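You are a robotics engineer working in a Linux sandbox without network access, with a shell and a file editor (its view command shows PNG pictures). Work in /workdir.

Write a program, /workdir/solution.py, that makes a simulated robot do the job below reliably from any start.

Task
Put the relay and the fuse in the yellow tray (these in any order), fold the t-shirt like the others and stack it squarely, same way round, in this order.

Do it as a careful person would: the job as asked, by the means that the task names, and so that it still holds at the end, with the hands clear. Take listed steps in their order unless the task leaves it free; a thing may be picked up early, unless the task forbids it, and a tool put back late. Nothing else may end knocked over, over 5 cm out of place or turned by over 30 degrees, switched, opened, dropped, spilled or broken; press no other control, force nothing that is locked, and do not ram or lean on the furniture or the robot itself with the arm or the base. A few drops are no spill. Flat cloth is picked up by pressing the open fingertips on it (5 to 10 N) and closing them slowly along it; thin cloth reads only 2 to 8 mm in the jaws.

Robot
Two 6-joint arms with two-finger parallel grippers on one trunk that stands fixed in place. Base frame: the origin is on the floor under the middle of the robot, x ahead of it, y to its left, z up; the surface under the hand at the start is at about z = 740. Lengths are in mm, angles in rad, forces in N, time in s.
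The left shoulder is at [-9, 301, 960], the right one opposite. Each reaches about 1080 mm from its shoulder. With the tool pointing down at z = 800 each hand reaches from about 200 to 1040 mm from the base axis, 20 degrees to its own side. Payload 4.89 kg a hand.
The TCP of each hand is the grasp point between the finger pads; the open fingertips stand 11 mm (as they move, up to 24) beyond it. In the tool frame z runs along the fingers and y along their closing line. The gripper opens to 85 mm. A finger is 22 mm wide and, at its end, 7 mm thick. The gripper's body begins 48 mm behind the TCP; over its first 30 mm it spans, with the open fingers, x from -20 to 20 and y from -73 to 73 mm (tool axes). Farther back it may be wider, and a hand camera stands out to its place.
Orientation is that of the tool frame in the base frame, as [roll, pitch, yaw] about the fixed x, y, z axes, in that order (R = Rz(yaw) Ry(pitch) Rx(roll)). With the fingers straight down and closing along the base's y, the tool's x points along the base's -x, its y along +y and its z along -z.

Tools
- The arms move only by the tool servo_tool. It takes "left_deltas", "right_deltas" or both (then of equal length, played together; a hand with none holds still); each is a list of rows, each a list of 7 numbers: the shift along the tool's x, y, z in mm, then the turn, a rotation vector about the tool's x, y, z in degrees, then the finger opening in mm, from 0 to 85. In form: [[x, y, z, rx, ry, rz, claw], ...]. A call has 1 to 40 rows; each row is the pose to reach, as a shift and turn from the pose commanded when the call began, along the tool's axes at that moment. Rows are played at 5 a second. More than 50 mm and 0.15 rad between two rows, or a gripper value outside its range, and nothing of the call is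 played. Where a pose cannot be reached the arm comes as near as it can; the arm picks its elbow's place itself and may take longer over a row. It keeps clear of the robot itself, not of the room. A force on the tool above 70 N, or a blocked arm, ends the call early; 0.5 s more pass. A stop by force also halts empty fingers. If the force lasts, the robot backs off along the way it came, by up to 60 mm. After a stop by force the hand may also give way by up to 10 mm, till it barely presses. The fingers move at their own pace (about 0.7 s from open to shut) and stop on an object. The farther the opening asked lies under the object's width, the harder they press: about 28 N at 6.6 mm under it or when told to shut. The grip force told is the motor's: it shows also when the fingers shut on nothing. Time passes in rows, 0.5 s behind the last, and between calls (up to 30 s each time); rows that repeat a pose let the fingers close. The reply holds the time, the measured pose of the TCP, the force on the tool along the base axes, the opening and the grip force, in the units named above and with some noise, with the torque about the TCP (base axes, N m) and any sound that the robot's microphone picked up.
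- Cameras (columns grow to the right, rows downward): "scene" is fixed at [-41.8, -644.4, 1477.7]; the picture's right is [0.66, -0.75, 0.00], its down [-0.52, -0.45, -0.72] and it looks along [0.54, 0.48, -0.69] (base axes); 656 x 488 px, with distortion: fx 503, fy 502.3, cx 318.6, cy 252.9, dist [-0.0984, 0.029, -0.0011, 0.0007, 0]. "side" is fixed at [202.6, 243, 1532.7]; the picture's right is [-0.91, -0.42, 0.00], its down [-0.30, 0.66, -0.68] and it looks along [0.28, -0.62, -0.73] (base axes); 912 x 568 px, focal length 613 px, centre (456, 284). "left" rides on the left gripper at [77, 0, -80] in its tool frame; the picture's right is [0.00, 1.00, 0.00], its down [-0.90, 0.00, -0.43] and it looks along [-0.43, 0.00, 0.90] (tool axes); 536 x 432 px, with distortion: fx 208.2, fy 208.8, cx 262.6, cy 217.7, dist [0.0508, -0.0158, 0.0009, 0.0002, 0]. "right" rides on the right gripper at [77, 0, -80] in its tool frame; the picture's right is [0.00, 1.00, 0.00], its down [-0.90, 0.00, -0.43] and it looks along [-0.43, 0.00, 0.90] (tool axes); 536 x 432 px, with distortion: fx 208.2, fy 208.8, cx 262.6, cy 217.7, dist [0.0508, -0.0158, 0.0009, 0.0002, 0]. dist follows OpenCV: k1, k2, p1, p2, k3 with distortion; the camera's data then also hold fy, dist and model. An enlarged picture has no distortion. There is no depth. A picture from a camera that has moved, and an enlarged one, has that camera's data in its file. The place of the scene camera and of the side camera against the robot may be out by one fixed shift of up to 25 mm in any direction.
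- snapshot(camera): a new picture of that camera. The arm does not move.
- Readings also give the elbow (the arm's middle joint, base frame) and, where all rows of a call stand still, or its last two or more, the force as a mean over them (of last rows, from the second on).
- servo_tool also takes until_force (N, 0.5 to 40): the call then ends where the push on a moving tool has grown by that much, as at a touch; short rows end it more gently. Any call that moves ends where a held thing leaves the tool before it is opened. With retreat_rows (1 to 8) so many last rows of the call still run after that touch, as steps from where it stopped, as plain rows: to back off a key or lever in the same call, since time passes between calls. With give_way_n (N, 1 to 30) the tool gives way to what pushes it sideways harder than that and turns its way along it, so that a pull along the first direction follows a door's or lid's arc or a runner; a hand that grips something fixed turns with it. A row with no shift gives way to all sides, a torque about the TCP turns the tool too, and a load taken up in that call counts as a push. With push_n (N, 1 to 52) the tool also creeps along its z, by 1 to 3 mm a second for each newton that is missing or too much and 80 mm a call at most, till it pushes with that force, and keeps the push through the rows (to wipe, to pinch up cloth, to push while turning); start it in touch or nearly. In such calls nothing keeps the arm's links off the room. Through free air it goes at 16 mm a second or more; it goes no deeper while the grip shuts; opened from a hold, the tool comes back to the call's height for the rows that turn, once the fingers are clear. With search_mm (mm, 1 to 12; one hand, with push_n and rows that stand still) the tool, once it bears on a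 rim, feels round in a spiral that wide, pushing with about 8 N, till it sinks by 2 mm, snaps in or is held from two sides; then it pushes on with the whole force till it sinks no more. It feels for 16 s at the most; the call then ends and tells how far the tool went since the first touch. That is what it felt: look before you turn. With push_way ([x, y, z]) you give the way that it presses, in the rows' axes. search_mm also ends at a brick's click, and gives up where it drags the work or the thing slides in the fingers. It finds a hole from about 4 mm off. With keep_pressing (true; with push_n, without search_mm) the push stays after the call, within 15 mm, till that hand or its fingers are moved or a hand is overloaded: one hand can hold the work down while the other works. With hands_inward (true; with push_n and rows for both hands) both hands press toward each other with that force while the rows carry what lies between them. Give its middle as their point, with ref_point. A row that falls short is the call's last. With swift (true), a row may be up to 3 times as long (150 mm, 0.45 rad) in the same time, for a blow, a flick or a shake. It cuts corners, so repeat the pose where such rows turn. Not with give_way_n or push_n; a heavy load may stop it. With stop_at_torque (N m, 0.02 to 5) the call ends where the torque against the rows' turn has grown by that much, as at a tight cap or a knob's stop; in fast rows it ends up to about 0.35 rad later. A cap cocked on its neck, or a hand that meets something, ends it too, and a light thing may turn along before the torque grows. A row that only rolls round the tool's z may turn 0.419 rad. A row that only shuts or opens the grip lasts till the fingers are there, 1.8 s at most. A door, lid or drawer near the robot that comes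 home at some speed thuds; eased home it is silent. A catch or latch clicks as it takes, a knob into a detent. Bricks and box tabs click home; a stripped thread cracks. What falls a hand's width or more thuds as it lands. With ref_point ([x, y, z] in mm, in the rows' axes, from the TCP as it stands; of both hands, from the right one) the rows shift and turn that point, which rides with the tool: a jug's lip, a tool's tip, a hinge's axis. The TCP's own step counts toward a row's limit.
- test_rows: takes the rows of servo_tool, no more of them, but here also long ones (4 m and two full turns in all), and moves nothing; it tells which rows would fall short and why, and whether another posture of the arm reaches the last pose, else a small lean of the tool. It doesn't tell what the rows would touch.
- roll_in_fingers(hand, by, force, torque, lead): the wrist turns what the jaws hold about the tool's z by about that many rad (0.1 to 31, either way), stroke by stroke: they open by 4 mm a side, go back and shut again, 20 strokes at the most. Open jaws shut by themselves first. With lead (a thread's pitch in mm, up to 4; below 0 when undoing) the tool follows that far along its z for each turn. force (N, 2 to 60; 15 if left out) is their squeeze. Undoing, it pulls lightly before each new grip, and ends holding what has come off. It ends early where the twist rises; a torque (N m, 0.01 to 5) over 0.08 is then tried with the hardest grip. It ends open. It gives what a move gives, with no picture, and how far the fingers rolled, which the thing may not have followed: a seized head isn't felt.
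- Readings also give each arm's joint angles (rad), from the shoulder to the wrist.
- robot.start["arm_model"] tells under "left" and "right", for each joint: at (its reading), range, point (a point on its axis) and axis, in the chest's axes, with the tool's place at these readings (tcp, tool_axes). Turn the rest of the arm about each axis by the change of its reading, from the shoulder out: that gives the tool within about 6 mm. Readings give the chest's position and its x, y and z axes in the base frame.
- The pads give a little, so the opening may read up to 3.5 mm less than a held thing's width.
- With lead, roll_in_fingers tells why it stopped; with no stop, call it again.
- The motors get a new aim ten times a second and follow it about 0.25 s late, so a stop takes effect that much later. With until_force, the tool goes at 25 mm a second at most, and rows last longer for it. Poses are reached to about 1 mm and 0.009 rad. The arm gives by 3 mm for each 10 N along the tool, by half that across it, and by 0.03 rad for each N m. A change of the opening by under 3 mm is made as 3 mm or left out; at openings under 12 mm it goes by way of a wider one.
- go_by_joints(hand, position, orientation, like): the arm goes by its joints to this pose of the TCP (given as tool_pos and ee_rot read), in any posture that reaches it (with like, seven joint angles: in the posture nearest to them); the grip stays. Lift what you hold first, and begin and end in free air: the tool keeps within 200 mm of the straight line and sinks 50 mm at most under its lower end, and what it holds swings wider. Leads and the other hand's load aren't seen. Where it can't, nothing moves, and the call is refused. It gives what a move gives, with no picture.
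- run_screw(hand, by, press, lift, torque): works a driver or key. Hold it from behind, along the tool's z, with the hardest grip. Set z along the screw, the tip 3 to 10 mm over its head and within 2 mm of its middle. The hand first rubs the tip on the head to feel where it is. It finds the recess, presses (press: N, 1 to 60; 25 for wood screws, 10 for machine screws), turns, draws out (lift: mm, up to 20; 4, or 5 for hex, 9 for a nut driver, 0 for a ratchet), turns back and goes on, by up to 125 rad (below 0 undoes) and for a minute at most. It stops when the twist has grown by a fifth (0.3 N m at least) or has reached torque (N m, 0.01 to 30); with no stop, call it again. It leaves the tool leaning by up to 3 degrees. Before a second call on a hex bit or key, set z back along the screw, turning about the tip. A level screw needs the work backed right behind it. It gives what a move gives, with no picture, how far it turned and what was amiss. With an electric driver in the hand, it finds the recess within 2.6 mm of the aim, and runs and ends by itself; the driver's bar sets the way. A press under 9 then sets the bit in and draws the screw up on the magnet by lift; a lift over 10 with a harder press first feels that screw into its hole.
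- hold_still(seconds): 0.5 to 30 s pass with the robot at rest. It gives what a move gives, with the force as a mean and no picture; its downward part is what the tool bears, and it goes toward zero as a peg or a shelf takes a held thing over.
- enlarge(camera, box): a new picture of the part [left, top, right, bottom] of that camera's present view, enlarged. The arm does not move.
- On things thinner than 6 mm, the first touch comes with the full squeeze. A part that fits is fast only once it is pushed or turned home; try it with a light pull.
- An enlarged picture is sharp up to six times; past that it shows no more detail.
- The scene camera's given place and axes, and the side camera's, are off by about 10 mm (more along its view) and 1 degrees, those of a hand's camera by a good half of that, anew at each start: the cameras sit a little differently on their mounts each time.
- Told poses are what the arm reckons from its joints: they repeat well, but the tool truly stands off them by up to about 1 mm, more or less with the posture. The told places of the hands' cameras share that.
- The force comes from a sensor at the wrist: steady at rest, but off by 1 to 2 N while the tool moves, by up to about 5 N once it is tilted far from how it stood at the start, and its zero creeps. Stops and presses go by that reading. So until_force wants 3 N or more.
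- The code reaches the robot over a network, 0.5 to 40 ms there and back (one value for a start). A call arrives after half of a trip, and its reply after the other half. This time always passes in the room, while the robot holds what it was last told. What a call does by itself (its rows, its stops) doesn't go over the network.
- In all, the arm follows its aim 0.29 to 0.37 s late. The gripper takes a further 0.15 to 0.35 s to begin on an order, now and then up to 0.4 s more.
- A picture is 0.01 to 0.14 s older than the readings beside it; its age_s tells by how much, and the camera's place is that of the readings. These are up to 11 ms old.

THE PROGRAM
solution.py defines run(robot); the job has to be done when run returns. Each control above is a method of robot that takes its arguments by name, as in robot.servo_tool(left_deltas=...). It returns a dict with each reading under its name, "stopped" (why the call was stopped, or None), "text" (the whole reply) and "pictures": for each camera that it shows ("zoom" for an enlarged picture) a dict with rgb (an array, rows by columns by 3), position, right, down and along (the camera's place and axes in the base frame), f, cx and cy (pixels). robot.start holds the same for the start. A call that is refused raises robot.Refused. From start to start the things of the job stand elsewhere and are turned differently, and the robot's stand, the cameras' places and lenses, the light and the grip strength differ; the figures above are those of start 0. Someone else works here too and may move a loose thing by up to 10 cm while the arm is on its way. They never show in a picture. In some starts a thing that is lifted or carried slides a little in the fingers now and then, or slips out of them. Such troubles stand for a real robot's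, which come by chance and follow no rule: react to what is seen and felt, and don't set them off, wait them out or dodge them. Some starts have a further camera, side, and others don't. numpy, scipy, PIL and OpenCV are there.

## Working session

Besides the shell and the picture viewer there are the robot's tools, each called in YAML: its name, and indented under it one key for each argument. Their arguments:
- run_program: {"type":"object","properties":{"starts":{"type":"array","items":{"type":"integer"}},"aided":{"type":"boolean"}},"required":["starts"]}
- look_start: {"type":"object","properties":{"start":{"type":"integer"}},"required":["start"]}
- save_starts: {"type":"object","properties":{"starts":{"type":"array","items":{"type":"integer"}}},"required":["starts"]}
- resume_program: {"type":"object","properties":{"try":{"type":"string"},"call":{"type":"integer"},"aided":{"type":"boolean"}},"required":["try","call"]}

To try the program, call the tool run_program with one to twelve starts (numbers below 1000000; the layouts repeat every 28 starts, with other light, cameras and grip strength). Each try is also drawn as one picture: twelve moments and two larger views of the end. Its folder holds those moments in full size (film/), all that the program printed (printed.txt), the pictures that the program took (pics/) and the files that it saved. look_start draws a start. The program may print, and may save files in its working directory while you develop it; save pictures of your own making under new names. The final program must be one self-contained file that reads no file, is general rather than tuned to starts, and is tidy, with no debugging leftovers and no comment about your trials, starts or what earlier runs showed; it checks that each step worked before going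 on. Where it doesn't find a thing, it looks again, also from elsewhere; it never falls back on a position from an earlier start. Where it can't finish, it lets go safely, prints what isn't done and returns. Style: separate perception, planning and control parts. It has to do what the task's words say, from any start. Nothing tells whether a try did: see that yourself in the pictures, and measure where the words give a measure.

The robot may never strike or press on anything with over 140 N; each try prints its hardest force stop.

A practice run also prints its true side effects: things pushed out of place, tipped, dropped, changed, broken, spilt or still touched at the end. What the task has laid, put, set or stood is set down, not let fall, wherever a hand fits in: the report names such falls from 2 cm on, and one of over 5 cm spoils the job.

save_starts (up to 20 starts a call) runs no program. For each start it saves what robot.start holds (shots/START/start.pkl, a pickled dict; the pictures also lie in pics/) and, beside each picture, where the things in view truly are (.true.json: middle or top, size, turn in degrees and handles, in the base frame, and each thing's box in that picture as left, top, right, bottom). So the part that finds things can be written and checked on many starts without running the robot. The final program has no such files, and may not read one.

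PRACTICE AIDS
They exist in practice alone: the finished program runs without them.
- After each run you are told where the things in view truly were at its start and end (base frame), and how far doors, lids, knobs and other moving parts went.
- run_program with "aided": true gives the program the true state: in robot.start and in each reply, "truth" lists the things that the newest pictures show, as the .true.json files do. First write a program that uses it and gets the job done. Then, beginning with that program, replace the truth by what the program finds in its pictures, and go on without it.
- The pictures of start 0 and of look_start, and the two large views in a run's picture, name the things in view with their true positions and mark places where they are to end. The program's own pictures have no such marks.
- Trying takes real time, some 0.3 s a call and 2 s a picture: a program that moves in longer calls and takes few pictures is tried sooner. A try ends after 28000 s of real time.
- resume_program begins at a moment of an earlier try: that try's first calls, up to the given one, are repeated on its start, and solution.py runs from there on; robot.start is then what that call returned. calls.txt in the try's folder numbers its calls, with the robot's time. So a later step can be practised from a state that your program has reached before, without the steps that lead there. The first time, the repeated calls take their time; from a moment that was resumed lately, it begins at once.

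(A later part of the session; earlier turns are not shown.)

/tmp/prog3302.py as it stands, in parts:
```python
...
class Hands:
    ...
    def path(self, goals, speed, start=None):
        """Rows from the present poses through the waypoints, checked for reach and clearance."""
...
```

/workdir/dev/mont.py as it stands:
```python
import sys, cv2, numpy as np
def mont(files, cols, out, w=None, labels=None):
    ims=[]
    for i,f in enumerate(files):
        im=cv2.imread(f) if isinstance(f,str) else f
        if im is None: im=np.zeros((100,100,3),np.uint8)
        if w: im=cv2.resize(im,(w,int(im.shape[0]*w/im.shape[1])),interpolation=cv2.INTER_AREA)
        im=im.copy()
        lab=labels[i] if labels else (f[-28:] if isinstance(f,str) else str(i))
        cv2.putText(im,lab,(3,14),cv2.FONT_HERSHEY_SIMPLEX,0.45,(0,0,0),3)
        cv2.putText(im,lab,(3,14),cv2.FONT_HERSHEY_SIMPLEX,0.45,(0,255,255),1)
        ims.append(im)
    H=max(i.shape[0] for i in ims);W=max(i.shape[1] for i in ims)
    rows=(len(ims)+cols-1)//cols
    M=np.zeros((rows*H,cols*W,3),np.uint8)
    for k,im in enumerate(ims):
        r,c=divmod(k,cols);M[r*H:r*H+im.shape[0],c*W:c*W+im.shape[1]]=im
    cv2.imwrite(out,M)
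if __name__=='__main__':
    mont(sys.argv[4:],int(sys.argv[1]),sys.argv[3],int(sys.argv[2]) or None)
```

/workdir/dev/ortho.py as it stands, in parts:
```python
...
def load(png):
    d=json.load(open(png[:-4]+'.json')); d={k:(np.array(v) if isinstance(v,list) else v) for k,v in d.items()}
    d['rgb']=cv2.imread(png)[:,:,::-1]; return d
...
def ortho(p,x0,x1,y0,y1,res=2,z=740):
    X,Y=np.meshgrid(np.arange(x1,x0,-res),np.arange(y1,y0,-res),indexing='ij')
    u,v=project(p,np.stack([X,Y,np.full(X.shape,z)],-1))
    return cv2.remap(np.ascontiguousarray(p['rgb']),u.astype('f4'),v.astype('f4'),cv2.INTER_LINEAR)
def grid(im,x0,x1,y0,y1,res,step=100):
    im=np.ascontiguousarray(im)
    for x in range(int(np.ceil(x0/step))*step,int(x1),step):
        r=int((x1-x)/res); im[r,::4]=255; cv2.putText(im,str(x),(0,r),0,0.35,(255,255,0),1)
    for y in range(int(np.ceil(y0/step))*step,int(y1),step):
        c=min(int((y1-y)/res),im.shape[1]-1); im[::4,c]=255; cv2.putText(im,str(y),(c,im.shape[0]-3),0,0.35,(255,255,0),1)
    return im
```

```bash
cd /workdir; cat runs/010_start18/log.txt | sed 's/np.float64//g' | grep -v -E 'down:|released|deeper' | cut -c1-170
```

```text
     [[684, -238, 795], [610, -290, 741], [660, -244, 741], [732, -367, 741]] [ 696. -287.  744.] top 873.0 open 0.13
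     [[684, -238, 795], [610, -290, 741], [660, -244, 741], [732, -367, 741]] [ 696. -287.  744.] top 873.0 open 0.13
[t=8.9 real=149] pinched: L [570, 115, 1150] F[-0.4, -0.1, -0.1] g85.3 R [727, -354, 768] F[-0.3, 1.2, 4.2] g4.4
[t=11.8 real=262] hung: L [570, 115, 1150] F[0.0, -0.7, -0.5] g85.3 R [560, -126, 1560] F[-0.3, -1.4, -3.0] g3.9
     [[576, -119, 1372], [664, -108, 1250], [631, -122, 880], [588, -117, 1560]] [ 626.  -44. 1202.] top 1564.0 open 0.08
[t=14.8 real=316] tip laid: L [570, 115, 1150] F[0.1, -0.2, 0.3] g85.3 R [560, -455, 1180] F[-0.4, 0.4, -0.5] g3.9
     [[547, -440, 999], [630, -448, 867], [544, -189, 744], [582, -451, 1162]] [ 605. -373.  815.] top 1180.0 open 0.13
     [[546, -439, 999], [627, -446, 866], [544, -189, 744], [582, -450, 1162]] [ 604. -372.  814.] top 1179.0 open 0.13
[t=26.1 real=508] pinched: L [546, -211, 768] F[0.5, 0.0, 3.4] g6.5 R [560, -455, 1180] F[-0.3, 0.3, -0.8] g3.9
[t=29.5 real=596] stretched: L [890, 100, 1294] F[-1.2, -0.7, 0.4] g4.7 R [890, -529, 1294] F[0.3, 0.5, -1.6] g3.9
     [[863, -401, 1200], [916, -376, 1025], [902, 119, 1268], [920, -526, 1287]] [ 932. -201. 1135.] top 1295.0 open 0.16
[t=32.9 real=662] draped: L [379, 100, 775] F[0.2, -0.4, 0.2] g4.7 R [380, -530, 814] F[-0.2, 0.8, 0.3] g3.9
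[t=37.5 real=691] look: L [559, -45, 1181] F[0.2, -0.2, -1.3] g83.7 R [560, -384, 1180] F[-0.2, 0.5, 0.1] g84.0
     [[386, -397, 745], [599, -389, 742], [383, 117, 744], [404, -536, 779]] [ 523. -201.  753.] top 788.0 open 0.31
frame [(105, -21), (-105, 21), (188, 487), (65, -155), (0, 194)]
try side
     [[386, -397, 745], [599, -389, 742], [383, 117, 744], [404, -536, 779]] [ 523. -201.  753.] top 788.0 open 0.31
[t=49.4 real=885] pinched: L [411, 88, 768] F[0.8, -2.2, 3.4] g12.7 R [404, -367, 773] F[1.1, 0.5, 6.1] g3.6
[t=52.5 real=938] stretched: L [889, 4, 1404] F[-2.3, 0.9, 0.9] g5.7 R [891, -433, 1403] F[0.3, -2.3, -2.7] g2.9
     [[933, -443, 836], [934, -68, 860], [909, 2, 1367], [915, -468, 1212]] [ 962. -291. 1304.] top 1408.0 open 0.13
[t=56.3 real=993] draped: L [310, 4, 776] F[0.4, 0.2, -0.6] g5.7 R [310, -434, 814] F[0.5, 0.8, 1.2] g2.9
[t=61.6 real=1022] look: L [560, -45, 1181] F[-0.5, -0.4, 0.4] g85.3 R [560, -384, 1180] F[-0.3, 0.5, 0.0] g84.8
     [[813, -461, 742], [805, -62, 742], [282, 5, 710], [463, -470, 741]] [ 404. -273.  757.] top 805.0 open 0.71
frame [(-200, 2), (200, -2), (281, 519), (-199, 352), (0, 405)]
try hem
hem 399.0801924425716
     [[813, -461, 742], [805, -62, 742], [282, 5, 710], [463, -470, 741]] [ 404. -273.  757.] top 805.0 open 0.71
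[t=74.4 real=1120] pinched: L [789, -95, 767] F[-0.8, 0.4, 4.9] g4.4 R [794, -429, 767] F[-0.2, 1.1, 1.1] g3.9
[t=77.3 real=1155] stretched: L [890, -53, 1395] F[-3.3, 1.4, 0.7] g3.9 R [890, -376, 1394] F[0.2, -1.7, -1.9] g3.9
     [[922, -381, 1388], [931, -54, 1390], [918, -54, 829], [803, -353, 861]] [ 895. -223.  742.] top 1423.0 open 0.12
[t=81.1 real=1193] draped: L [316, -54, 776] F[1.1, -0.1, 1.7] g3.9 R [315, -377, 775] F[0.8, 0.9, 2.2] g3.6
[t=86.7 real=1222] look: L [560, -45, 1181] F[0.1, -0.4, -0.2] g85.3 R [561, -386, 1180] F[0.0, 0.1, -0.1] g85.3
     [[319, -397, 754], [335, -26, 757], [819, -60, 767], [727, -390, 741]] [ 870. -233.  742.] top 778.0 open 0.71
frame [(-186, -1), (186, 1), (171, 486), (-163, 407), (0, 543)]
job {'right': 0} 124.06920415224909
     [[319, -397, 754], [335, -26, 757], [819, -60, 767], [727, -390, 741]] [ 870. -233.  742.] top 778.0 open 0.71
[t=98.4 real=1352] pinched: L [560, 234, 1200] F[-0.5, -0.3, -0.4] g85.3 R [784, -85, 769] F[-1.1, -0.3, 4.9] g6.8
[t=100.1 real=1376] carried: L [561, 234, 1200] F[-0.3, 0.1, -0.6] g85.3 R [782, -98, 778] F[-0.1, 0.4, 0.0] g6.0
     [[323, -397, 755], [337, -25, 757], [807, -85, 771], [727, -390, 741]] [ 861. -222.  742.] top 775.0 open 0.68
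[t=105.7 real=1408] look: L [560, -44, 1181] F[-0.2, 0.2, -0.6] g85.3 R [560, -385, 1179] F[-0.4, 0.2, 0.1] g85.3
     [[323, -397, 755], [337, -25, 757], [811, -82, 774], [727, -390, 741]] [ 862. -222.  742.] top 775.0 open 0.68
job {'right': 0} 92.70798200908172
     [[323, -397, 755], [337, -25, 757], [811, -82, 774], [727, -390, 741]] [ 862. -222.  742.] top 775.0 open 0.68
[t=113.7 real=1481] pinched: L [560, 235, 1200] F[-0.1, -0.2, -0.3] g85.3 R [369, -35, 768] F[-0.4, -0.7, 4.6] g8.1
[t=115.3 real=1504] carried: L [560, 234, 1200] F[0.2, -0.5, -0.6] g85.3 R [365, -115, 778] F[0.3, 0.8, 1.3] g7.5
     [[324, -392, 755], [339, -108, 784], [806, -74, 769], [727, -390, 741]] [ 862. -222.  742.] top 789.0 open 0.64
[t=120.0 real=1543] look: L [560, -46, 1180] F[0.0, 0.5, 0.0] g85.3 R [560, -385, 1180] F[0.0, 0.2, -0.2] g85.3
     [[324, -392, 755], [340, -106, 788], [806, -74, 769], [727, -390, 741]] [ 862. -222.  742.] top 794.0 open 0.64
job {'right': 0} 124.06920415224909
     [[324, -392, 755], [340, -106, 788], [806, -74, 769], [727, -390, 741]] [ 862. -222.  742.] top 794.0 open 0.64
[t=127.3 real=1596] pinched: L [560, 235, 1201] F[0.6, 0.2, 0.0] g85.3 R [693, -362, 768] F[-0.4, -0.2, 3.3] g5.2
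[t=128.2 real=1605] carried: L [560, 235, 1201] F[0.7, 0.3, 0.1] g85.3 R [693, -365, 777] F[-0.5, 1.0, -0.1] g5.2
     [[325, -393, 755], [341, -106, 788], [806, -75, 769], [728, -379, 741]] [ 857. -230.  742.] top 794.0 open 0.63
[t=132.5 real=1631] look: L [560, -45, 1180] F[0.5, 0.3, 0.1] g85.3 R [560, -385, 1180] F[-0.3, -0.1, -0.2] g85.3
     [[325, -393, 755], [341, -106, 788], [806, -75, 769], [727, -380, 741]] [ 858. -230.  742.] top 794.0 open 0.64
job {'right': 0} 69.86749871067602
     [[325, -393, 755], [341, -106, 788], [806, -75, 769], [727, -380, 741]] [ 858. -230.  742.] top 794.0 open 0.64
[t=143.6 real=1711] pinched: L [560, 235, 1200] F[-0.5, -0.2, -0.2] g85.3 R [356, -390, 770] F[0.6, 1.5, 5.1] g3.9
[t=145.2 real=1729] carried: L [560, 235, 1200] F[-0.4, -0.6, 0.2] g85.3 R [358, -311, 778] F[0.3, 0.0, 0.8] g3.9
     [[302, -283, 751], [340, -117, 787], [804, -76, 769], [725, -382, 741]] [ 858. -230.  742.] top 793.0 open 0.61
[t=149.7 real=1758] look: L [560, -46, 1180] F[-0.4, -0.2, -0.4] g85.3 R [560, -385, 1180] F[0.4, 0.4, 0.0] g85.3
     [[302, -285, 753], [340, -117, 787], [804, -76, 769], [725, -382, 741]] [ 858. -230.  742.] top 793.0 open 0.61
job {'left': 0, 'right': 1} 71.36318605869803
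     [[302, -285, 753], [341, -117, 779], [804, -76, 769], [725, -382, 741]] [ 858. -230.  742.] top 789.0 open 0.61
[t=156.9 real=1836] pinched: L [357, -81, 769] F[0.1, 0.0, 0.2] g0.0 R [347, -344, 771] F[0.1, 0.3, 1.6] g4.7
[t=159.8 real=1873] carried: L [680, -93, 790] F[-0.9, 0.0, -0.1] g0.0 R [669, -356, 790] F[-0.4, 1.1, 1.2] g4.4
     [[587, -340, 774], [470, -262, 772], [804, -76, 769], [725, -382, 741]] [ 858. -230.  742.] top 804.0 open 0.44
[t=164.3 real=1904] look: L [560, -46, 1181] F[0.0, -0.3, -0.9] g85.3 R [560, -385, 1179] F[-0.4, 0.4, -0.4] g85.3
     [[585, -341, 774], [471, -262, 772], [804, -76, 769], [725, -382, 741]] [ 858. -230.  742.] top 809.0 open 0.44
     [[585, -341, 774], [471, -262, 772], [804, -76, 769], [725, -382, 741]] [ 858. -230.  742.] top 809.0 open 0.44
[t=172.1 real=1978] pinched: L [560, 235, 1200] F[0.3, -0.2, -0.7] g85.3 R [679, -362, 773] F[0.1, 2.2, 7.0] g12.5
[t=174.9 real=2012] half way: L [560, 234, 1200] F[0.3, 0.1, -0.8] g85.3 R [602, -573, 920] F[0.1, 1.3, -1.2] g11.7
     [[521, -549, 891], [454, -481, 777], [792, -347, 767], [642, -581, 870]] [ 750. -484.  742.] top 953.0 open 0.31
[t=177.5 real=2055] there: L [560, 235, 1200] F[-0.2, 0.1, -0.6] g85.3 R [525, -783, 818] F[2.5, 5.8, 7.8] g12.0
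     [[450, -712, 819], [380, -562, 772], [740, -530, 769], [570, -770, 800]] [ 686. -606.  783.] top 859.0 open 0.32
```

View /workdir/runs/010_start18/film.png

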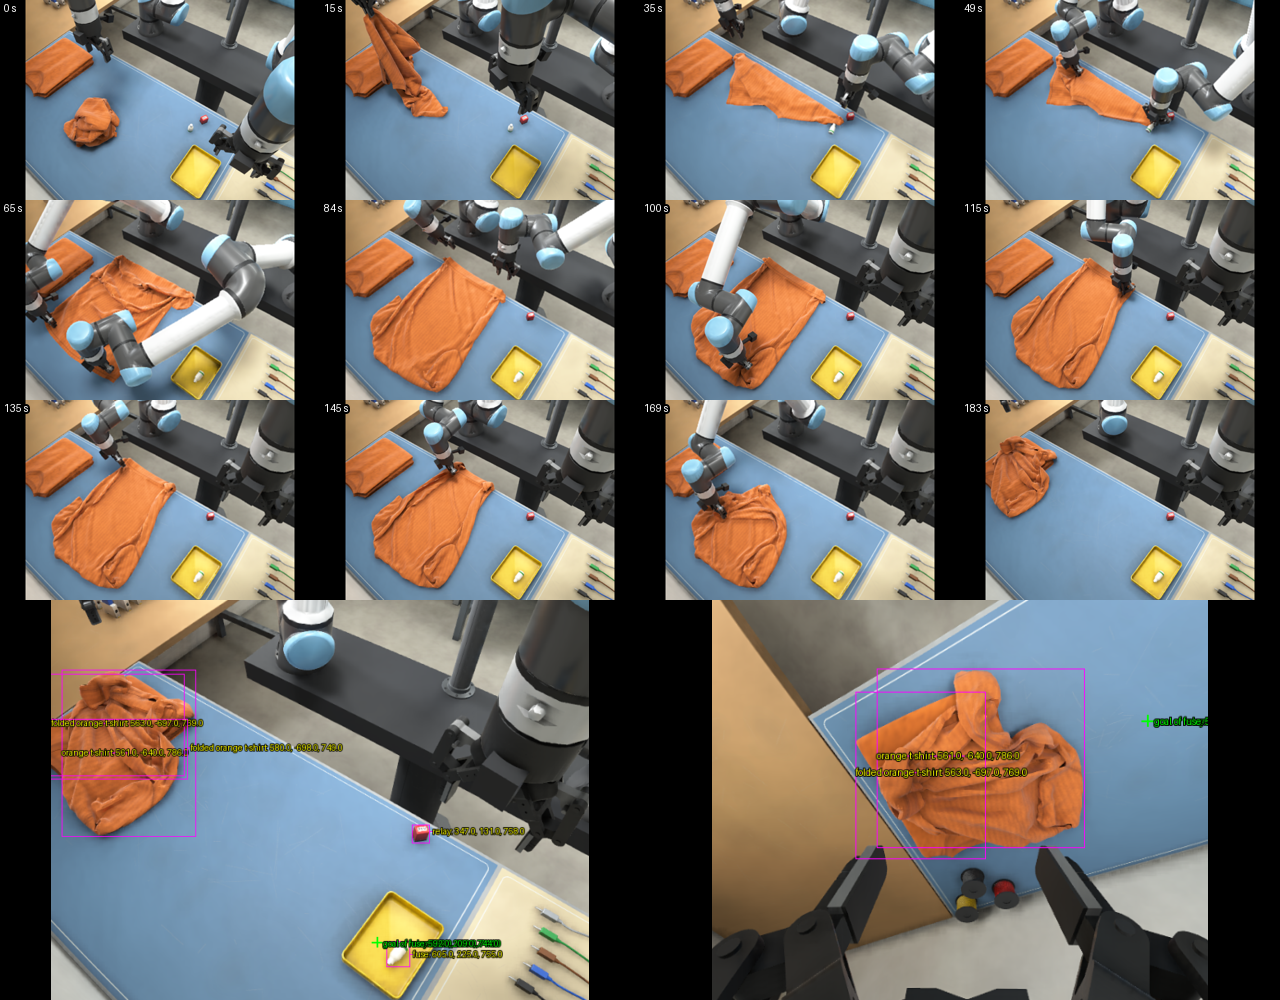

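```bash
cd /workdir; for s in 24 22 6 16 23; do echo == $s; cat runs/010_start$s/log.txt | sed 's/np.float64//g' | grep -v -E 'down:|released|deeper|look:' | awk '!seen[$0]++' | cut -c1-150; done; ls runs/010_start24/pics runs/010_start18/pics | grep png | tr '\n' ' '
```

```text
== 24
     [[586, -269, 795], [508, -314, 741], [562, -273, 741], [622, -401, 741]] [ 594. -319.  744.] top 873.0 open 0.13
     [[586, -269, 795], [508, -314, 741], [562, -273, 741], [622, -401, 741]] [ 594. -319.  744.] top 872.0 open 0.13
[t=8.7 real=123] pinched: L [470, 115, 1150] F[0.1, 0.1, 0.0] g85.1 R [624, -252, 858] F[0.2, -0.7, 0.7] g3.6
[t=11.8 real=210] hung: L [389, -16, 1060] F[1.8, 0.1, -1.8] g85.1 R [600, -186, 1691] F[2.3, 0.2, -2.7] g3.6
     [[629, -190, 1509], [608, -273, 1263], [573, -130, 1059], [701, -180, 1306]] [ 639. -161. 1173.] top 1696.0 open 0.08
     [[629, -185, 1508], [632, -275, 1265], [566, -164, 1057], [700, -171, 1306]] [ 634. -152. 1172.] top 1696.0 open 0.07
     [[627, -187, 1508], [613, -266, 1261], [565, -138, 1058], [696, -189, 1305]] [ 636. -156. 1172.] top 1696.0 open 0.07
     [[628, -188, 1509], [617, -274, 1263], [580, -158, 1056], [698, -183, 1305]] [ 639. -161. 1172.] top 1696.0 open 0.07
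[t=21.9 real=341] caught: L [570, -151, 1074] F[3.1, -0.2, -2.5] g3.6 R [600, -186, 1690] F[2.7, 0.6, -3.1] g3.6
[t=31.2 real=520] hung: L [531, -305, 1562] F[4.1, -1.0, -4.0] g3.6 R [450, -495, 1300] F[0.2, -0.4, 0.8] g85.1
     [[471, -393, 837], [518, -248, 1069], [529, -303, 1552], [612, -372, 933]] [ 535. -259. 1260.] top 1587.0 open 0.08
[t=34.1 real=572] tip laid: L [530, 25, 1180] F[-0.2, 0.1, -0.1] g3.6 R [450, -495, 1300] F[-0.4, -0.6, 0.6] g85.1
     [[491, -382, 742], [512, -30, 741], [525, 31, 1182], [606, -301, 747]] [550.  15. 830.] top 1201.0 open 0.21
     [[491, -382, 742], [512, -30, 741], [525, 31, 1182], [606, -301, 747]] [553.  19. 830.] top 1201.0 open 0.21
[t=43.2 real=707] pinched: L [530, 25, 1180] F[0.2, -0.6, -0.3] g3.6 R [494, -360, 768] F[-0.8, -0.3, 6.8] g4.3
corners 2 0
[t=45.8 real=747] stretched: L [816, 120, 1255] F[1.0, -0.4, -1.1] g3.6 R [815, -550, 1253] F[0.6, 0.8, -0.4] g4.3
     [[839, -587, 1241], [816, -310, 921], [810, 126, 1254], [861, -414, 844]] [865. -50. 944.] top 1278.0 open 0.18
[t=48.9 real=794] draped: L [305, 119, 776] F[0.6, -0.9, 0.3] g3.6 R [305, -550, 814] F[0.9, -0.6, 0.6] g4.0
     [[320, -563, 815], [588, -317, 749], [289, 118, 753], [711, -426, 750]] [621. -58. 742.] top 817.0 open 0.56
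try sleeves
[t=66.4 real=1017] pinched: L [343, 69, 768] F[0.7, -1.4, 4.1] g5.2 R [678, -363, 767] F[-0.4, 0.6, 1.9] g3.2
[t=69.3 real=1059] stretched: L [815, 47, 1344] F[1.5, -0.2, -1.5] g4.9 R [815, -477, 1344] F[0.8, 1.0, 0.4] g3.2
     [[855, -427, 784], [875, 34, 844], [845, 54, 1275], [841, -506, 1283]] [ 887. -217. 1193.] top 1341.0 open 0.17
[t=72.7 real=1103] draped: L [295, 46, 776] F[1.0, 0.0, 0.6] g4.9 R [295, -477, 814] F[0.4, -0.5, 0.6] g3.2
     [[742, -438, 742], [744, 40, 743], [274, 103, 753], [313, -506, 766]] [ 434. -221.  746.] top 774.0 open 0.72
frame [(-238, 18), (238, -18), (335, 446), (-276, 451), (0, 310)]
try hem
hem 478.0041840821061
[t=85.1 real=1193] pinched: L [727, 8, 768] F[-1.0, -1.7, 1.0] g3.6 R [725, -405, 767] F[0.1, 0.0, 3.0] g4.3
[t=88.0 real=1222] stretched: L [815, -17, 1394] F[2.4, -0.2, -2.2] g3.6 R [815, -413, 1394] F[1.0, 0.2, -0.6] g4.0
     [[856, -415, 1373], [851, -10, 1386], [856, -31, 841], [862, -456, 868]] [ 785. -250.  742.] top 1405.0 open 0.14
[t=91.8 real=1263] draped: L [240, -18, 776] F[0.7, -0.3, 1.9] g3.6 R [240, -412, 775] F[1.1, -1.1, 0.9] g4.0
no: a move was cut short: out of reach
no: a move was cut short: stopped in row 9 (right hand): the force on the tool passed its limit at 70 N (the readings are from after the stop); the co
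try side
     [[254, -406, 753], [259, 9, 755], [728, 46, 749], [689, -408, 759]] [ 782. -246.  746.] top 778.0 open 0.78
[t=104.3 real=1302] pinched: L [834, -38, 764] F[-1.1, -1.3, 5.3] g0.0 R [832, -428, 764] F[0.1, 0.3, 4.1] g0.0
[t=106.8 real=1305] stretched: L [822, -27, 1399] F[3.0, 0.2, -1.9] g0.0 R [833, -404, 1401] F[1.1, 0.7, -0.2] g0.0
== 22
     [[593, -101, 795], [503, -109, 741], [570, -95, 741], [570, -237, 741]] [ 579. -150.  744.] top 873.0 open 0.13
[t=10.0 real=166] pinched: L [520, 165, 1150] F[-0.1, 0.1, 0.1] g85.3 R [572, -223, 768] F[0.7, 0.0, 5.3] g4.8
[t=13.4 real=258] hung: L [381, 23, 1060] F[0.5, 0.1, 0.5] g85.3 R [600, -134, 1690] F[-1.7, -0.9, -5.0] g4.3
     [[603, -108, 1538], [627, -177, 1406], [633, -85, 1035], [619, -128, 1664]] [ 636. -189. 1331.] top 1709.0 open 0.08
     [[606, -107, 1538], [632, -174, 1405], [654, -79, 1036], [619, -128, 1664]] [ 644. -185. 1331.] top 1710.0 open 0.08
     [[603, -108, 1539], [628, -175, 1406], [633, -82, 1035], [619, -128, 1664]] [ 640. -185. 1331.] top 1710.0 open 0.08
     [[604, -108, 1538], [628, -176, 1405], [641, -83, 1035], [619, -129, 1664]] [ 638. -187. 1331.] top 1710.0 open 0.08
[t=21.6 real=369] caught: L [646, -83, 1050] F[0.3, -0.1, -0.1] g3.6 R [600, -136, 1690] F[-1.3, -1.4, -5.1] g4.3
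[t=24.7 real=439] stretched: L [840, 150, 1294] F[-0.2, -1.4, 0.3] g3.6 R [840, -480, 1294] F[-0.2, 1.2, -2.3] g4.3
     [[838, -332, 1244], [850, -303, 1050], [837, 152, 1272], [834, -488, 1263]] [ 852. -156. 1150.] top 1328.0 open 0.18
[t=28.0 real=515] draped: L [330, 150, 776] F[0.1, -0.2, 1.0] g3.6 R [330, -480, 815] F[-0.2, 0.3, 0.5] g4.3
     [[343, -327, 768], [495, -318, 741], [329, 154, 741], [308, -472, 783]] [ 441. -163.  745.] top 809.0 open 0.28
frame [(75, -15), (-75, 15), (154, 460), (90, -163), (0, 161)]
try side
     [[343, -327, 767], [495, -318, 741], [329, 154, 741], [308, -472, 783]] [ 441. -163.  745.] top 809.0 open 0.28
[t=44.6 real=829] pinched: L [358, 126, 769] F[-0.8, 0.1, 6.5] g6.0 R [362, -297, 774] F[0.4, -4.3, 16.7] g3.6
[t=48.0 real=907] stretched: L [840, 40, 1404] F[0.5, -0.7, -0.5] g4.8 R [840, -370, 1403] F[-0.5, 0.8, -3.1] g2.4
     [[789, -360, 1061], [798, -350, 1133], [845, 48, 1367], [890, -295, 854]] [ 852.    2. 1057.] top 1403.0 open 0.14
[t=51.8 real=979] draped: L [261, 41, 776] F[1.4, 0.0, 1.8] g4.3 R [260, -370, 775] F[-1.9, -0.5, 0.4] g1.5
     [[507, -354, 742], [465, -330, 741], [240, 62, 731], [780, -291, 753]] [566.   3. 742.] top 789.0 open 0.55
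frame [(-23, -7), (23, 7), (331, 338), (-275, 116), (0, 354)]
     [[507, -354, 742], [465, -330, 741], [240, 62, 731], [780, -291, 753]] [566.   3. 742.] top 787.0 open 0.55
[t=69.2 real=1185] pinched: L [279, 53, 768] F[1.3, -0.7, 6.0] g3.6 R [506, -319, 769] F[0.3, 0.1, 5.4] g4.3
[t=72.5 real=1236] stretched: L [840, 47, 1404] F[-0.3, -0.3, -0.4] g3.2 R [840, -377, 1404] F[-0.8, 0.1, -2.6] g4.3
     [[837, -379, 1353], [787, -245, 958], [857, 45, 1347], [885, -409, 1150]] [ 920. -175. 1131.] top 1400.0 open 0.19
[t=76.3 real=1304] draped: L [260, 48, 775] F[1.0, -0.5, 1.6] g3.2 R [261, -377, 777] F[-0.6, -0.5, 4.9] g4.1
     [[255, -376, 753], [548, -243, 742], [269, 31, 745], [465, -402, 741]] [ 502. -156.  760.] top 803.0 open 0.36
frame [(86, -136), (-86, 136), (297, 212), (-104, -43), (0, 183)]
== 6
     [[572, -222, 795], [484, -240, 741], [548, -218, 741], [564, -359, 741]] [ 563. -272.  744.] top 873.0 open 0.13
[t=8.9 real=142] pinched: L [470, 115, 1150] F[0.0, 0.2, -0.5] g85.1 R [566, -345, 769] F[0.3, 0.2, 4.8] g4.3
[t=12.4 real=242] hung: L [389, -16, 1060] F[-0.9, 1.0, 3.8] g85.1 R [599, -184, 1690] F[4.7, 0.5, 0.0] g4.0
     [[638, -186, 1502], [686, -145, 1375], [651, -193, 1022], [632, -184, 1710]] [ 659. -108. 1345.] top 1711.0 open 0.07
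     [[643, -191, 1502], [704, -163, 1376], [674, -217, 1024], [632, -184, 1710]] [ 682. -123. 1346.] top 1711.0 open 0.07
     [[638, -191, 1502], [691, -156, 1374], [651, -215, 1023], [632, -184, 1710]] [ 663. -119. 1344.] top 1711.0 open 0.08
     [[663, -198, 1505], [703, -159, 1381], [715, -238, 1028], [632, -184, 1711]] [ 683. -132. 1347.] top 1712.0 open 0.07
[t=24.1 real=495] caught: L [642, -192, 1517] F[-2.2, 1.5, 5.0] g47.5 R [600, -184, 1690] F[4.6, -0.5, 0.2] g4.0
TROUBLE a move was cut short: stopped in row 5 (right hand): the held thing left the tool; the commanded pose is now the measured one , line 473, in j
    s.drape(670, 450, vec(s.near + 90, s.mid[1]), vec(-1, 0))
    ~~~~~~~^^^^^^^^^^^^^^^^^^^^^^^^^^^^^^^^^^^^^^^^^^^^^^^^^^
  File "solution.py", line 374, in drape
    s.go(({h: [(mid + .9 * SIDE[h] * span / 2 * way(90 + turn - rot / 2), zmid, (yaw[h] + s.pose[h][YAW]) / 2), (start + off[h], TABLE + hgt + 24, yaw
    ~~~~^^^^^^^^^^^^^^^^^^^^^^^^^^^^^^^^^^^^^^^^^^^^^^^^^^^^^^^^^^^^^^^^^^^^^^^^^^^^^^^^^^^^^^^^^^^^^^^^^^^^^^^^^^^^^^^^^^^^^^^^^^^^^^^^^^^^^^^^^^^^^^
  File "solution.py", line 352, in go
    s.run(*stages)
    ~~~~~^^^^^^^^^
  File "solution.py", line 277, in run
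    raise Trouble('a move was cut short: %s' % why)
<run_path>.Trouble: a move was cut short: stopped in row 5 (right hand): the held thing left the tool; the commanded pose is now the measured one
 l's z of: [2.793, -3.142]
right joints allow a turn about the tool's z of: [3.665, -2.443]
chest position: [-0.0, 0.1, 959.9]
chest axes: [[1.0, 0.0, -0.0001], [0.0, 1.0, 0.0], [0.0001, 0.0, 1.0]]
stopped in row 5 (right hand): the held thing left the tool; the commanded pose is now the measured one
[t=26.2 real=564] end: L [732, 66, 1587] F[-1.0, 1.5, 2.9] g46.9 R [653, -462, 1606] F[3.1, -0.8, 0.2] g0.0
     [[753, 59, 1566], [764, 77, 1378], [703, 37, 1091], [698, -40, 1591]] [ 726.  114. 1367.] top 1648.0 open 0.07
== 16
     [[719, -169, 795], [630, -186, 741], [695, -165, 741], [709, -306, 741]] [ 709. -219.  744.] top 873.0 open 0.13
[t=9.8 real=134] pinched: L [671, 116, 1150] F[-1.1, 0.3, -0.9] g85.1 R [711, -292, 769] F[1.7, 0.2, 4.6] g4.8
[t=14.0 real=250] hung: L [390, -16, 1060] F[1.0, -0.3, -1.4] g85.1 R [599, -186, 1690] F[1.0, 0.7, -3.4] g4.5
     [[627, -169, 1554], [608, -223, 1411], [660, -132, 1046], [610, -170, 1666]] [ 632. -247. 1334.] top 1708.0 open 0.07
     [[624, -170, 1554], [603, -224, 1412], [638, -133, 1046], [610, -170, 1667]] [ 627. -247. 1334.] top 1708.0 open 0.07
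     [[625, -171, 1554], [603, -225, 1412], [650, -142, 1045], [610, -170, 1667]] [ 624. -250. 1335.] top 1708.0 open 0.07
     [[627, -171, 1554], [594, -219, 1411], [666, -158, 1044], [610, -171, 1667]] [ 620. -251. 1334.] top 1708.0 open 0.07
[t=21.0 real=365] caught: L [627, -172, 1569] F[3.5, -1.7, -0.3] g15.7 R [600, -186, 1690] F[0.5, 0.0, -4.2] g4.5
TROUBLE a move was cut short: stopped in row 6 (right hand): the held thing left the tool; the commanded pose is now the measured one , line 473, in j
    s.drape(670, 450, vec(s.near + 90, s.mid[1]), vec(-1, 0))
    ~~~~~~~^^^^^^^^^^^^^^^^^^^^^^^^^^^^^^^^^^^^^^^^^^^^^^^^^^
  File "solution.py", line 374, in drape
    s.go(({h: [(mid + .9 * SIDE[h] * span / 2 * way(90 + turn - rot / 2), zmid, (yaw[h] + s.pose[h][YAW]) / 2), (start + off[h], TABLE + hgt + 24, yaw
    ~~~~^^^^^^^^^^^^^^^^^^^^^^^^^^^^^^^^^^^^^^^^^^^^^^^^^^^^^^^^^^^^^^^^^^^^^^^^^^^^^^^^^^^^^^^^^^^^^^^^^^^^^^^^^^^^^^^^^^^^^^^^^^^^^^^^^^^^^^^^^^^^^^
  File "solution.py", line 352, in go
    s.run(*stages)
    ~~~~~^^^^^^^^^
  File "solution.py", line 277, in run
    raise Trouble('a move was cut short: %s' % why)
<run_path>.Trouble: a move was cut short: stopped in row 6 (right hand): the held thing left the tool; the commanded pose is now the measured one
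 f: [2.618, -3.316]
right joints allow a turn about the tool's z of: [3.491, -2.443]
chest position: [0.3, -0.0, 960.1]
chest axes: [[1.0, 0.0, -0.0003], [0.0, 1.0, 0.0001], [0.0003, -0.0001, 1.0]]
stopped in row 6 (right hand): the held thing left the tool; the commanded pose is now the measured one
[t=22.8 real=428] end: L [753, 99, 1621] F[3.0, -3.5, -1.9] g9.3 R [704, -488, 1624] F[0.5, -0.2, -2.3] g0.0
     [[758, 98, 1620], [732, 81, 1472], [746, 180, 1112], [756, 56, 1533]] [ 767.   69. 1390.] top 1666.0 open 0.09
== 23
     [[698, -208, 795], [612, -237, 741], [673, -207, 741], [707, -345, 741]] [ 695. -258.  744.] top 873.0 open 0.13
[t=9.5 real=143] pinched: L [670, 115, 1150] F[-0.3, -0.2, -0.5] g85.1 R [707, -331, 769] F[-0.7, 0.4, 4.8] g5.9
[t=12.8 real=249] hung: L [389, -16, 1059] F[0.0, 0.1, 0.2] g85.1 R [600, -186, 1689] F[1.9, 0.7, -1.8] g5.6
     [[620, -203, 1511], [701, -115, 1391], [647, -155, 1063], [634, -184, 1685]] [ 707. -117. 1418.] top 1700.0 open 0.08
     [[627, -203, 1512], [716, -116, 1396], [691, -162, 1067], [634, -184, 1685]] [ 721. -117. 1424.] top 1701.0 open 0.08
     [[626, -203, 1512], [722, -126, 1396], [688, -167, 1066], [634, -184, 1685]] [ 726. -128. 1424.] top 1701.0 open 0.08
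     [[627, -206, 1512], [706, -116, 1393], [698, -177, 1066], [634, -184, 1685]] [ 715. -115. 1422.] top 1701.0 open 0.08
[t=21.7 real=379] caught: L [681, -163, 1080] F[-0.1, 0.8, -0.2] g3.6 R [600, -185, 1690] F[1.9, 0.7, -1.2] g5.6
[t=24.6 real=448] stretched: L [900, 100, 1293] F[-0.1, -1.9, -0.4] g3.6 R [900, -530, 1294] F[0.4, 2.9, -0.6] g5.3
     [[890, -409, 1208], [904, -277, 1229], [918, 97, 1272], [926, -529, 1269]] [ 968. -228. 1235.] top 1314.0 open 0.19
[t=28.4 real=549] draped: L [480, 100, 775] F[0.5, -0.7, 0.4] g3.6 R [480, -530, 815] F[1.7, 0.9, 2.6] g4.0
     [[504, -413, 751], [489, -279, 765], [486, 108, 745], [389, -527, 761]] [ 574. -240.  760.] top 812.0 open 0.28
frame [(-46, -50), (46, 50), (276, 360), (-20, -210), (0, 131)]
try side
     [[503, -414, 745], [488, -280, 764], [486, 108, 745], [390, -528, 761]] [ 574. -241.  758.] top 808.0 open 0.28
[t=45.7 real=841] pinched: L [515, 80, 769] F[0.7, -2.2, 7.8] g5.9 R [523, -381, 773] F[1.2, 4.7, 15.9] g2.3
[t=48.9 real=890] stretched: L [900, 4, 1404] F[-0.4, 0.0, -0.6] g5.3 R [900, -434, 1404] F[0.5, 1.6, -1.2] g2.0
     [[907, -404, 1112], [900, -381, 1309], [918, 5, 1375], [825, -444, 1180]] [ 973. -312. 1331.] top 1408.0 open 0.16
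[t=52.4 real=946] draped: L [410, 4, 775] F[0.4, -0.4, 0.2] g5.3 R [410, -434, 814] F[0.2, 0.1, -0.1] g2.0
     [[646, -389, 785], [466, -377, 749], [391, 19, 722], [537, -444, 762]] [ 479. -305.  780.] top 824.0 open 0.3
frame [(60, -67), (-60, 67), (165, 402), (-56, -30), (0, 110)]
     [[649, -386, 773], [466, -377, 749], [391, 19, 722], [537, -444, 762]] [ 479. -305.  780.] top 828.0 open 0.3
[t=65.6 real=1109] pinched: L [382, -19, 767] F[-2.8, -1.2, 1.2] g3.3 R [615, -373, 770] F[0.3, 0.8, 7.6] g4.0
[t=68.7 real=1159] stretched: L [900, -10, 1404] F[-0.4, -0.2, -0.7] g2.6 R [900, -420, 1403] F[0.5, 0.9, -1.4] g4.0
     [[943, -438, 1355], [881, -382, 1224], [949, 26, 1397], [910, -434, 1111]] [ 883. -173. 1162.] top 1428.0 open 0.17
[t=72.4 real=1208] draped: L [410, -9, 775] F[0.6, -0.8, 1.7] g2.6 R [410, -421, 777] F[1.5, -0.4, 3.9] g4.0
     [[429, -439, 781], [461, -373, 755], [459, 25, 763], [589, -425, 750]] [ 575. -169.  743.] top 830.0 open 0.26
frame [(-2, -37), (2, 37), (195, 385), (-135, 53), (0, 270)]
     [[426, -444, 758], [461, -373, 752], [459, 25, 763], [589, -426, 751]] [ 575. -169.  744.] top 805.0 open 0.26
[t=85.9 real=1383] pinched: L [484, -4, 767] F[-0.3, -0.7, 0.6] g2.6 R [450, -412, 779] F[-1.1, -3.1, 14.6] g10.9
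[t=89.0 real=1434] stretched: L [900, -18, 1404] F[0.0, -0.4, -1.3] g2.6 R [900, -413, 1404] F[0.7, 1.6, -1.3] g8.9
     [[939, -428, 1269], [861, -408, 1051], [934, -16, 1361], [976, -386, 1103]] [ 890. -208. 1057.] top 1422.0 open 0.16
[t=92.8 real=1498] draped: L [410, -17, 775] F[0.3, -0.2, -0.5] g2.6 R [411, -413, 778] F[2.9, 0.4, 7.8] g8.2
     [[520, -402, 778], [604, -403, 747], [425, 3, 751], [690, -402, 748]] [ 650. -187.  745.] top 821.0 open 0.32
frame [(39, -15), (-39, 15), (280, 324), (-118, 49), (0, 233)]
000_left.png 000_right.png 000_scene.png 000_side.png 003_right.png 009_left.png 010_side.png 012_left.png 013_scene.png 015_left.png 020_side.png 021_scene.png 026_left.png 027_right.png 029_left.png 030_right.png 036_side.png 037_scene.png 042_left.png 043_right.png 045_left.png 046_right.png 053_side.png 054_scene.png 059_left.png 060_right.png 063_right.png 068_scene.png 072_left.png 073_right.png 075_right.png 080_scene.png 083_left.png 084_right.png 087_right.png 091_scene.png 094_left.png 095_right.png 098_right.png 103_scene.png 106_left.png 107_right.png 109_left.png 110_right.png 115_scene.png 118_left.png 119_right.png 121_right.png 126_left.png 127_scene.png 128_side.png 132_right.png 133_scene.png 134_side.png 000_left.png 000_right.png 000_scene.png 000_side.png 003_right.png 008_left.png 010_left.png 013_left.png 015_left.png 023_right.png 024_side.png 027_right.png 028_scene.png 030_right.png 035_side.png 036_scene.png 041_left.png 042_right.png 044_left.png 045_right.png 051_side.png 052_scene.png 057_left.png 058_right.png 060_left.png 061_right.png 067_side.png 068_scene.png 075_left.png 076_right.png 082_side.png 083_scene.png 
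```

View /workdir/runs/010_start24/film.png

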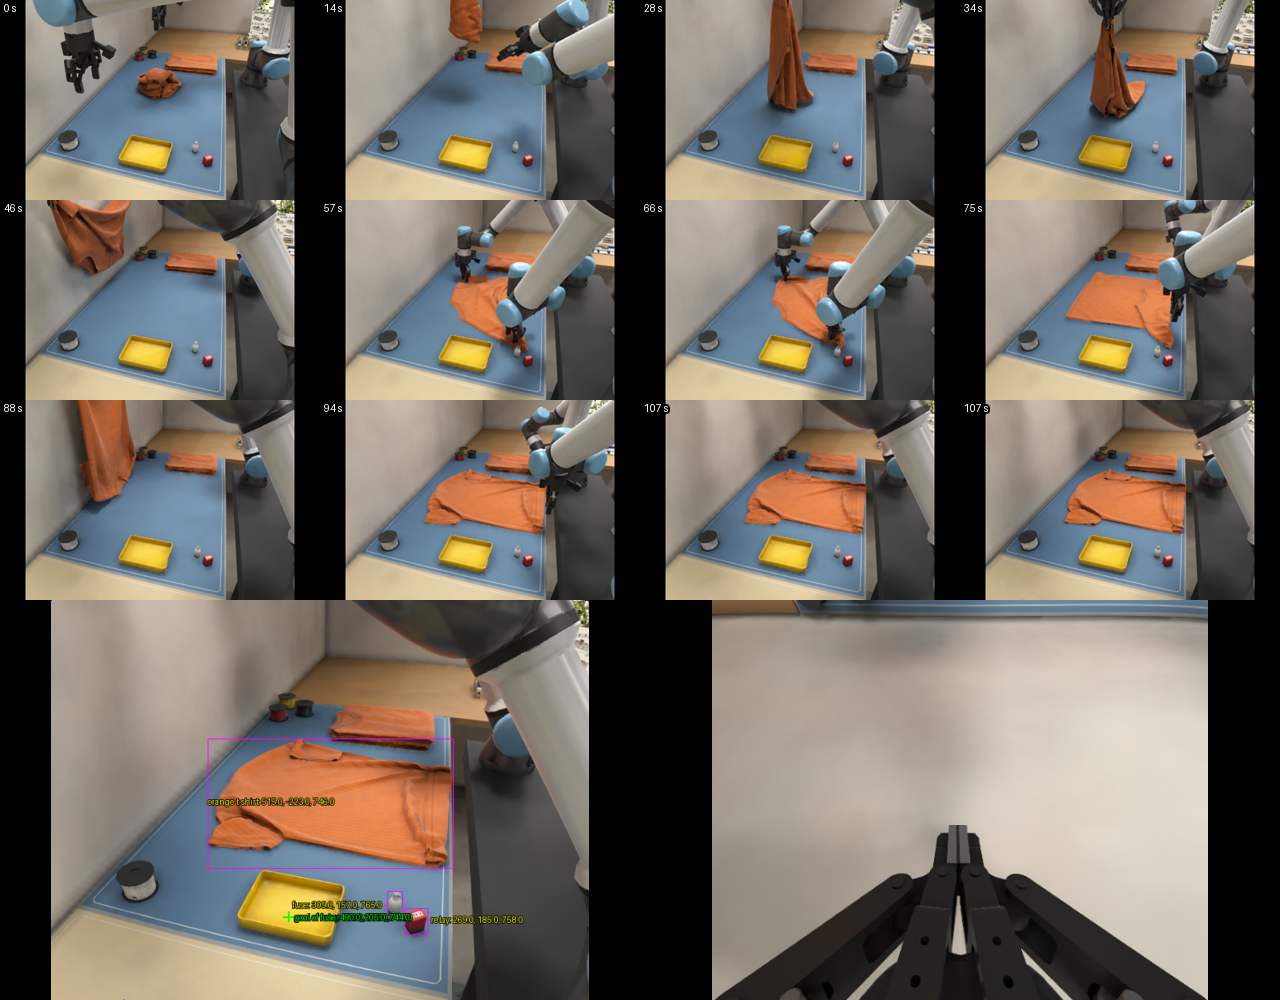

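```bash
cd /workdir; cat dev/ortho.py; python3 dev/mont.py 3 536 view/a.jpg runs/010_start24/pics/{041_left,042_right,057_left,058_right,075_left,076_right}.png runs/010_start18/pics/{042_left,059_left,060_right}.png
```

```text
import json,pickle,glob,numpy as np,cv2
def load(png):
    d=json.load(open(png[:-4]+'.json')); d={k:(np.array(v) if isinstance(v,list) else v) for k,v in d.items()}
    d['rgb']=cv2.imread(png)[:,:,::-1]; return d
def project(p,X):
    d=np.asarray(X,float)-p['position']; z=d@p['along']; zz=np.maximum(z,1e-3); x=d@p['right']/zz; y=d@p['down']/zz
    r2=x*x+y*y
    if 'dist' in p:
        k1,k2,p1,p2,k3=p['dist']; s=1+k1*r2+k2*r2*r2+k3*r2**3
        x,y=x*s+2*p1*x*y+p2*(r2+2*x*x),y*s+p1*(r2+2*y*y)+2*p2*x*y
    u=p['cx']+p['f']*x; v=p['cy']+p.get('fy',p['f'])*y
    bad=(z<1)|(r2>3.2)
    return np.where(bad,-9999,u),np.where(bad,-9999,v)
def ortho(p,x0,x1,y0,y1,res=2,z=740):
    X,Y=np.meshgrid(np.arange(x1,x0,-res),np.arange(y1,y0,-res),indexing='ij')
    u,v=project(p,np.stack([X,Y,np.full(X.shape,z)],-1))
    return cv2.remap(np.ascontiguousarray(p['rgb']),u.astype('f4'),v.astype('f4'),cv2.INTER_LINEAR)
def grid(im,x0,x1,y0,y1,res,step=100):
    im=np.ascontiguousarray(im)
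    for x in range(int(np.ceil(x0/step))*step,int(x1),step):
        r=int((x1-x)/res); im[r,::4]=255; cv2.putText(im,str(x),(0,r),0,0.35,(255,255,0),1)
    for y in range(int(np.ceil(y0/step))*step,int(y1),step):
        c=min(int((y1-y)/res),im.shape[1]-1); im[::4,c]=255; cv2.putText(im,str(y),(c,im.shape[0]-3),0,0.35,(255,255,0),1)
    return im
```

View /workdir/view/a.jpg

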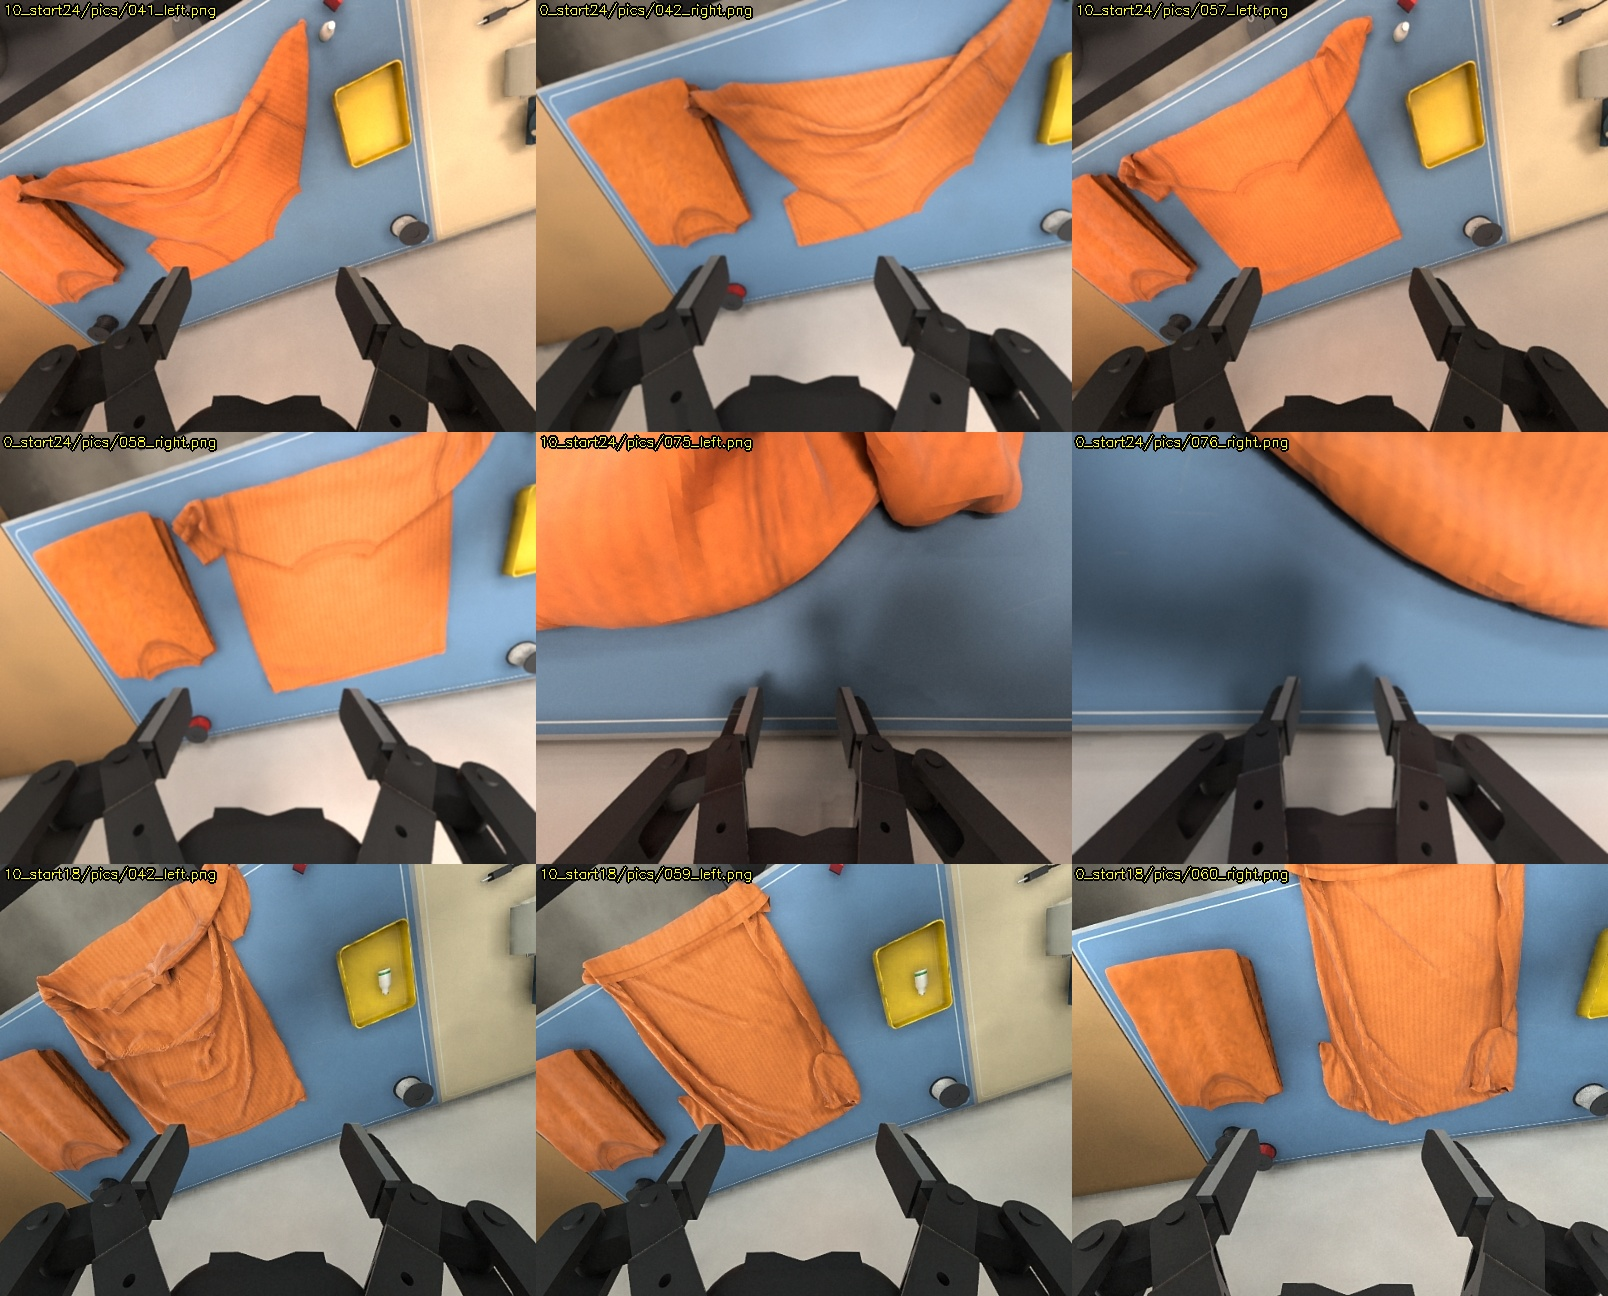

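```bash
cd /workdir; cat > dev/ov.py <<'E'
import sys,cv2,numpy as np
sys.path.insert(0,'/workdir/dev')
from ortho import *
# ov.py out cols res x0 x1 y0 y1 files...
out,cols,res,x0,x1,y0,y1=sys.argv[1],int(sys.argv[2]),*map(float,sys.argv[3:8]); ims=[]
for f in sys.argv[8:]:
    im=grid(ortho(load(f),x0,x1,y0,y1,res,744),x0,x1,y0,y1,res); cv2.putText(im,f[-30:].replace('pics/',''),(40,12),0,.4,(255,255,0),1); ims.append(im)
ims+=[ims[0]*0]*(-len(ims)%cols)
cv2.imwrite(out,np.vstack([np.hstack(ims[i:i+cols]) for i in range(0,len(ims),cols)])[...,::-1])
E
python3 dev/ov.py view/a.jpg 2 1.25 170 900 -850 250 runs/010_start24/pics/{041_left,042_right,057_left,058_right}.png
```

```text
(no output)
```

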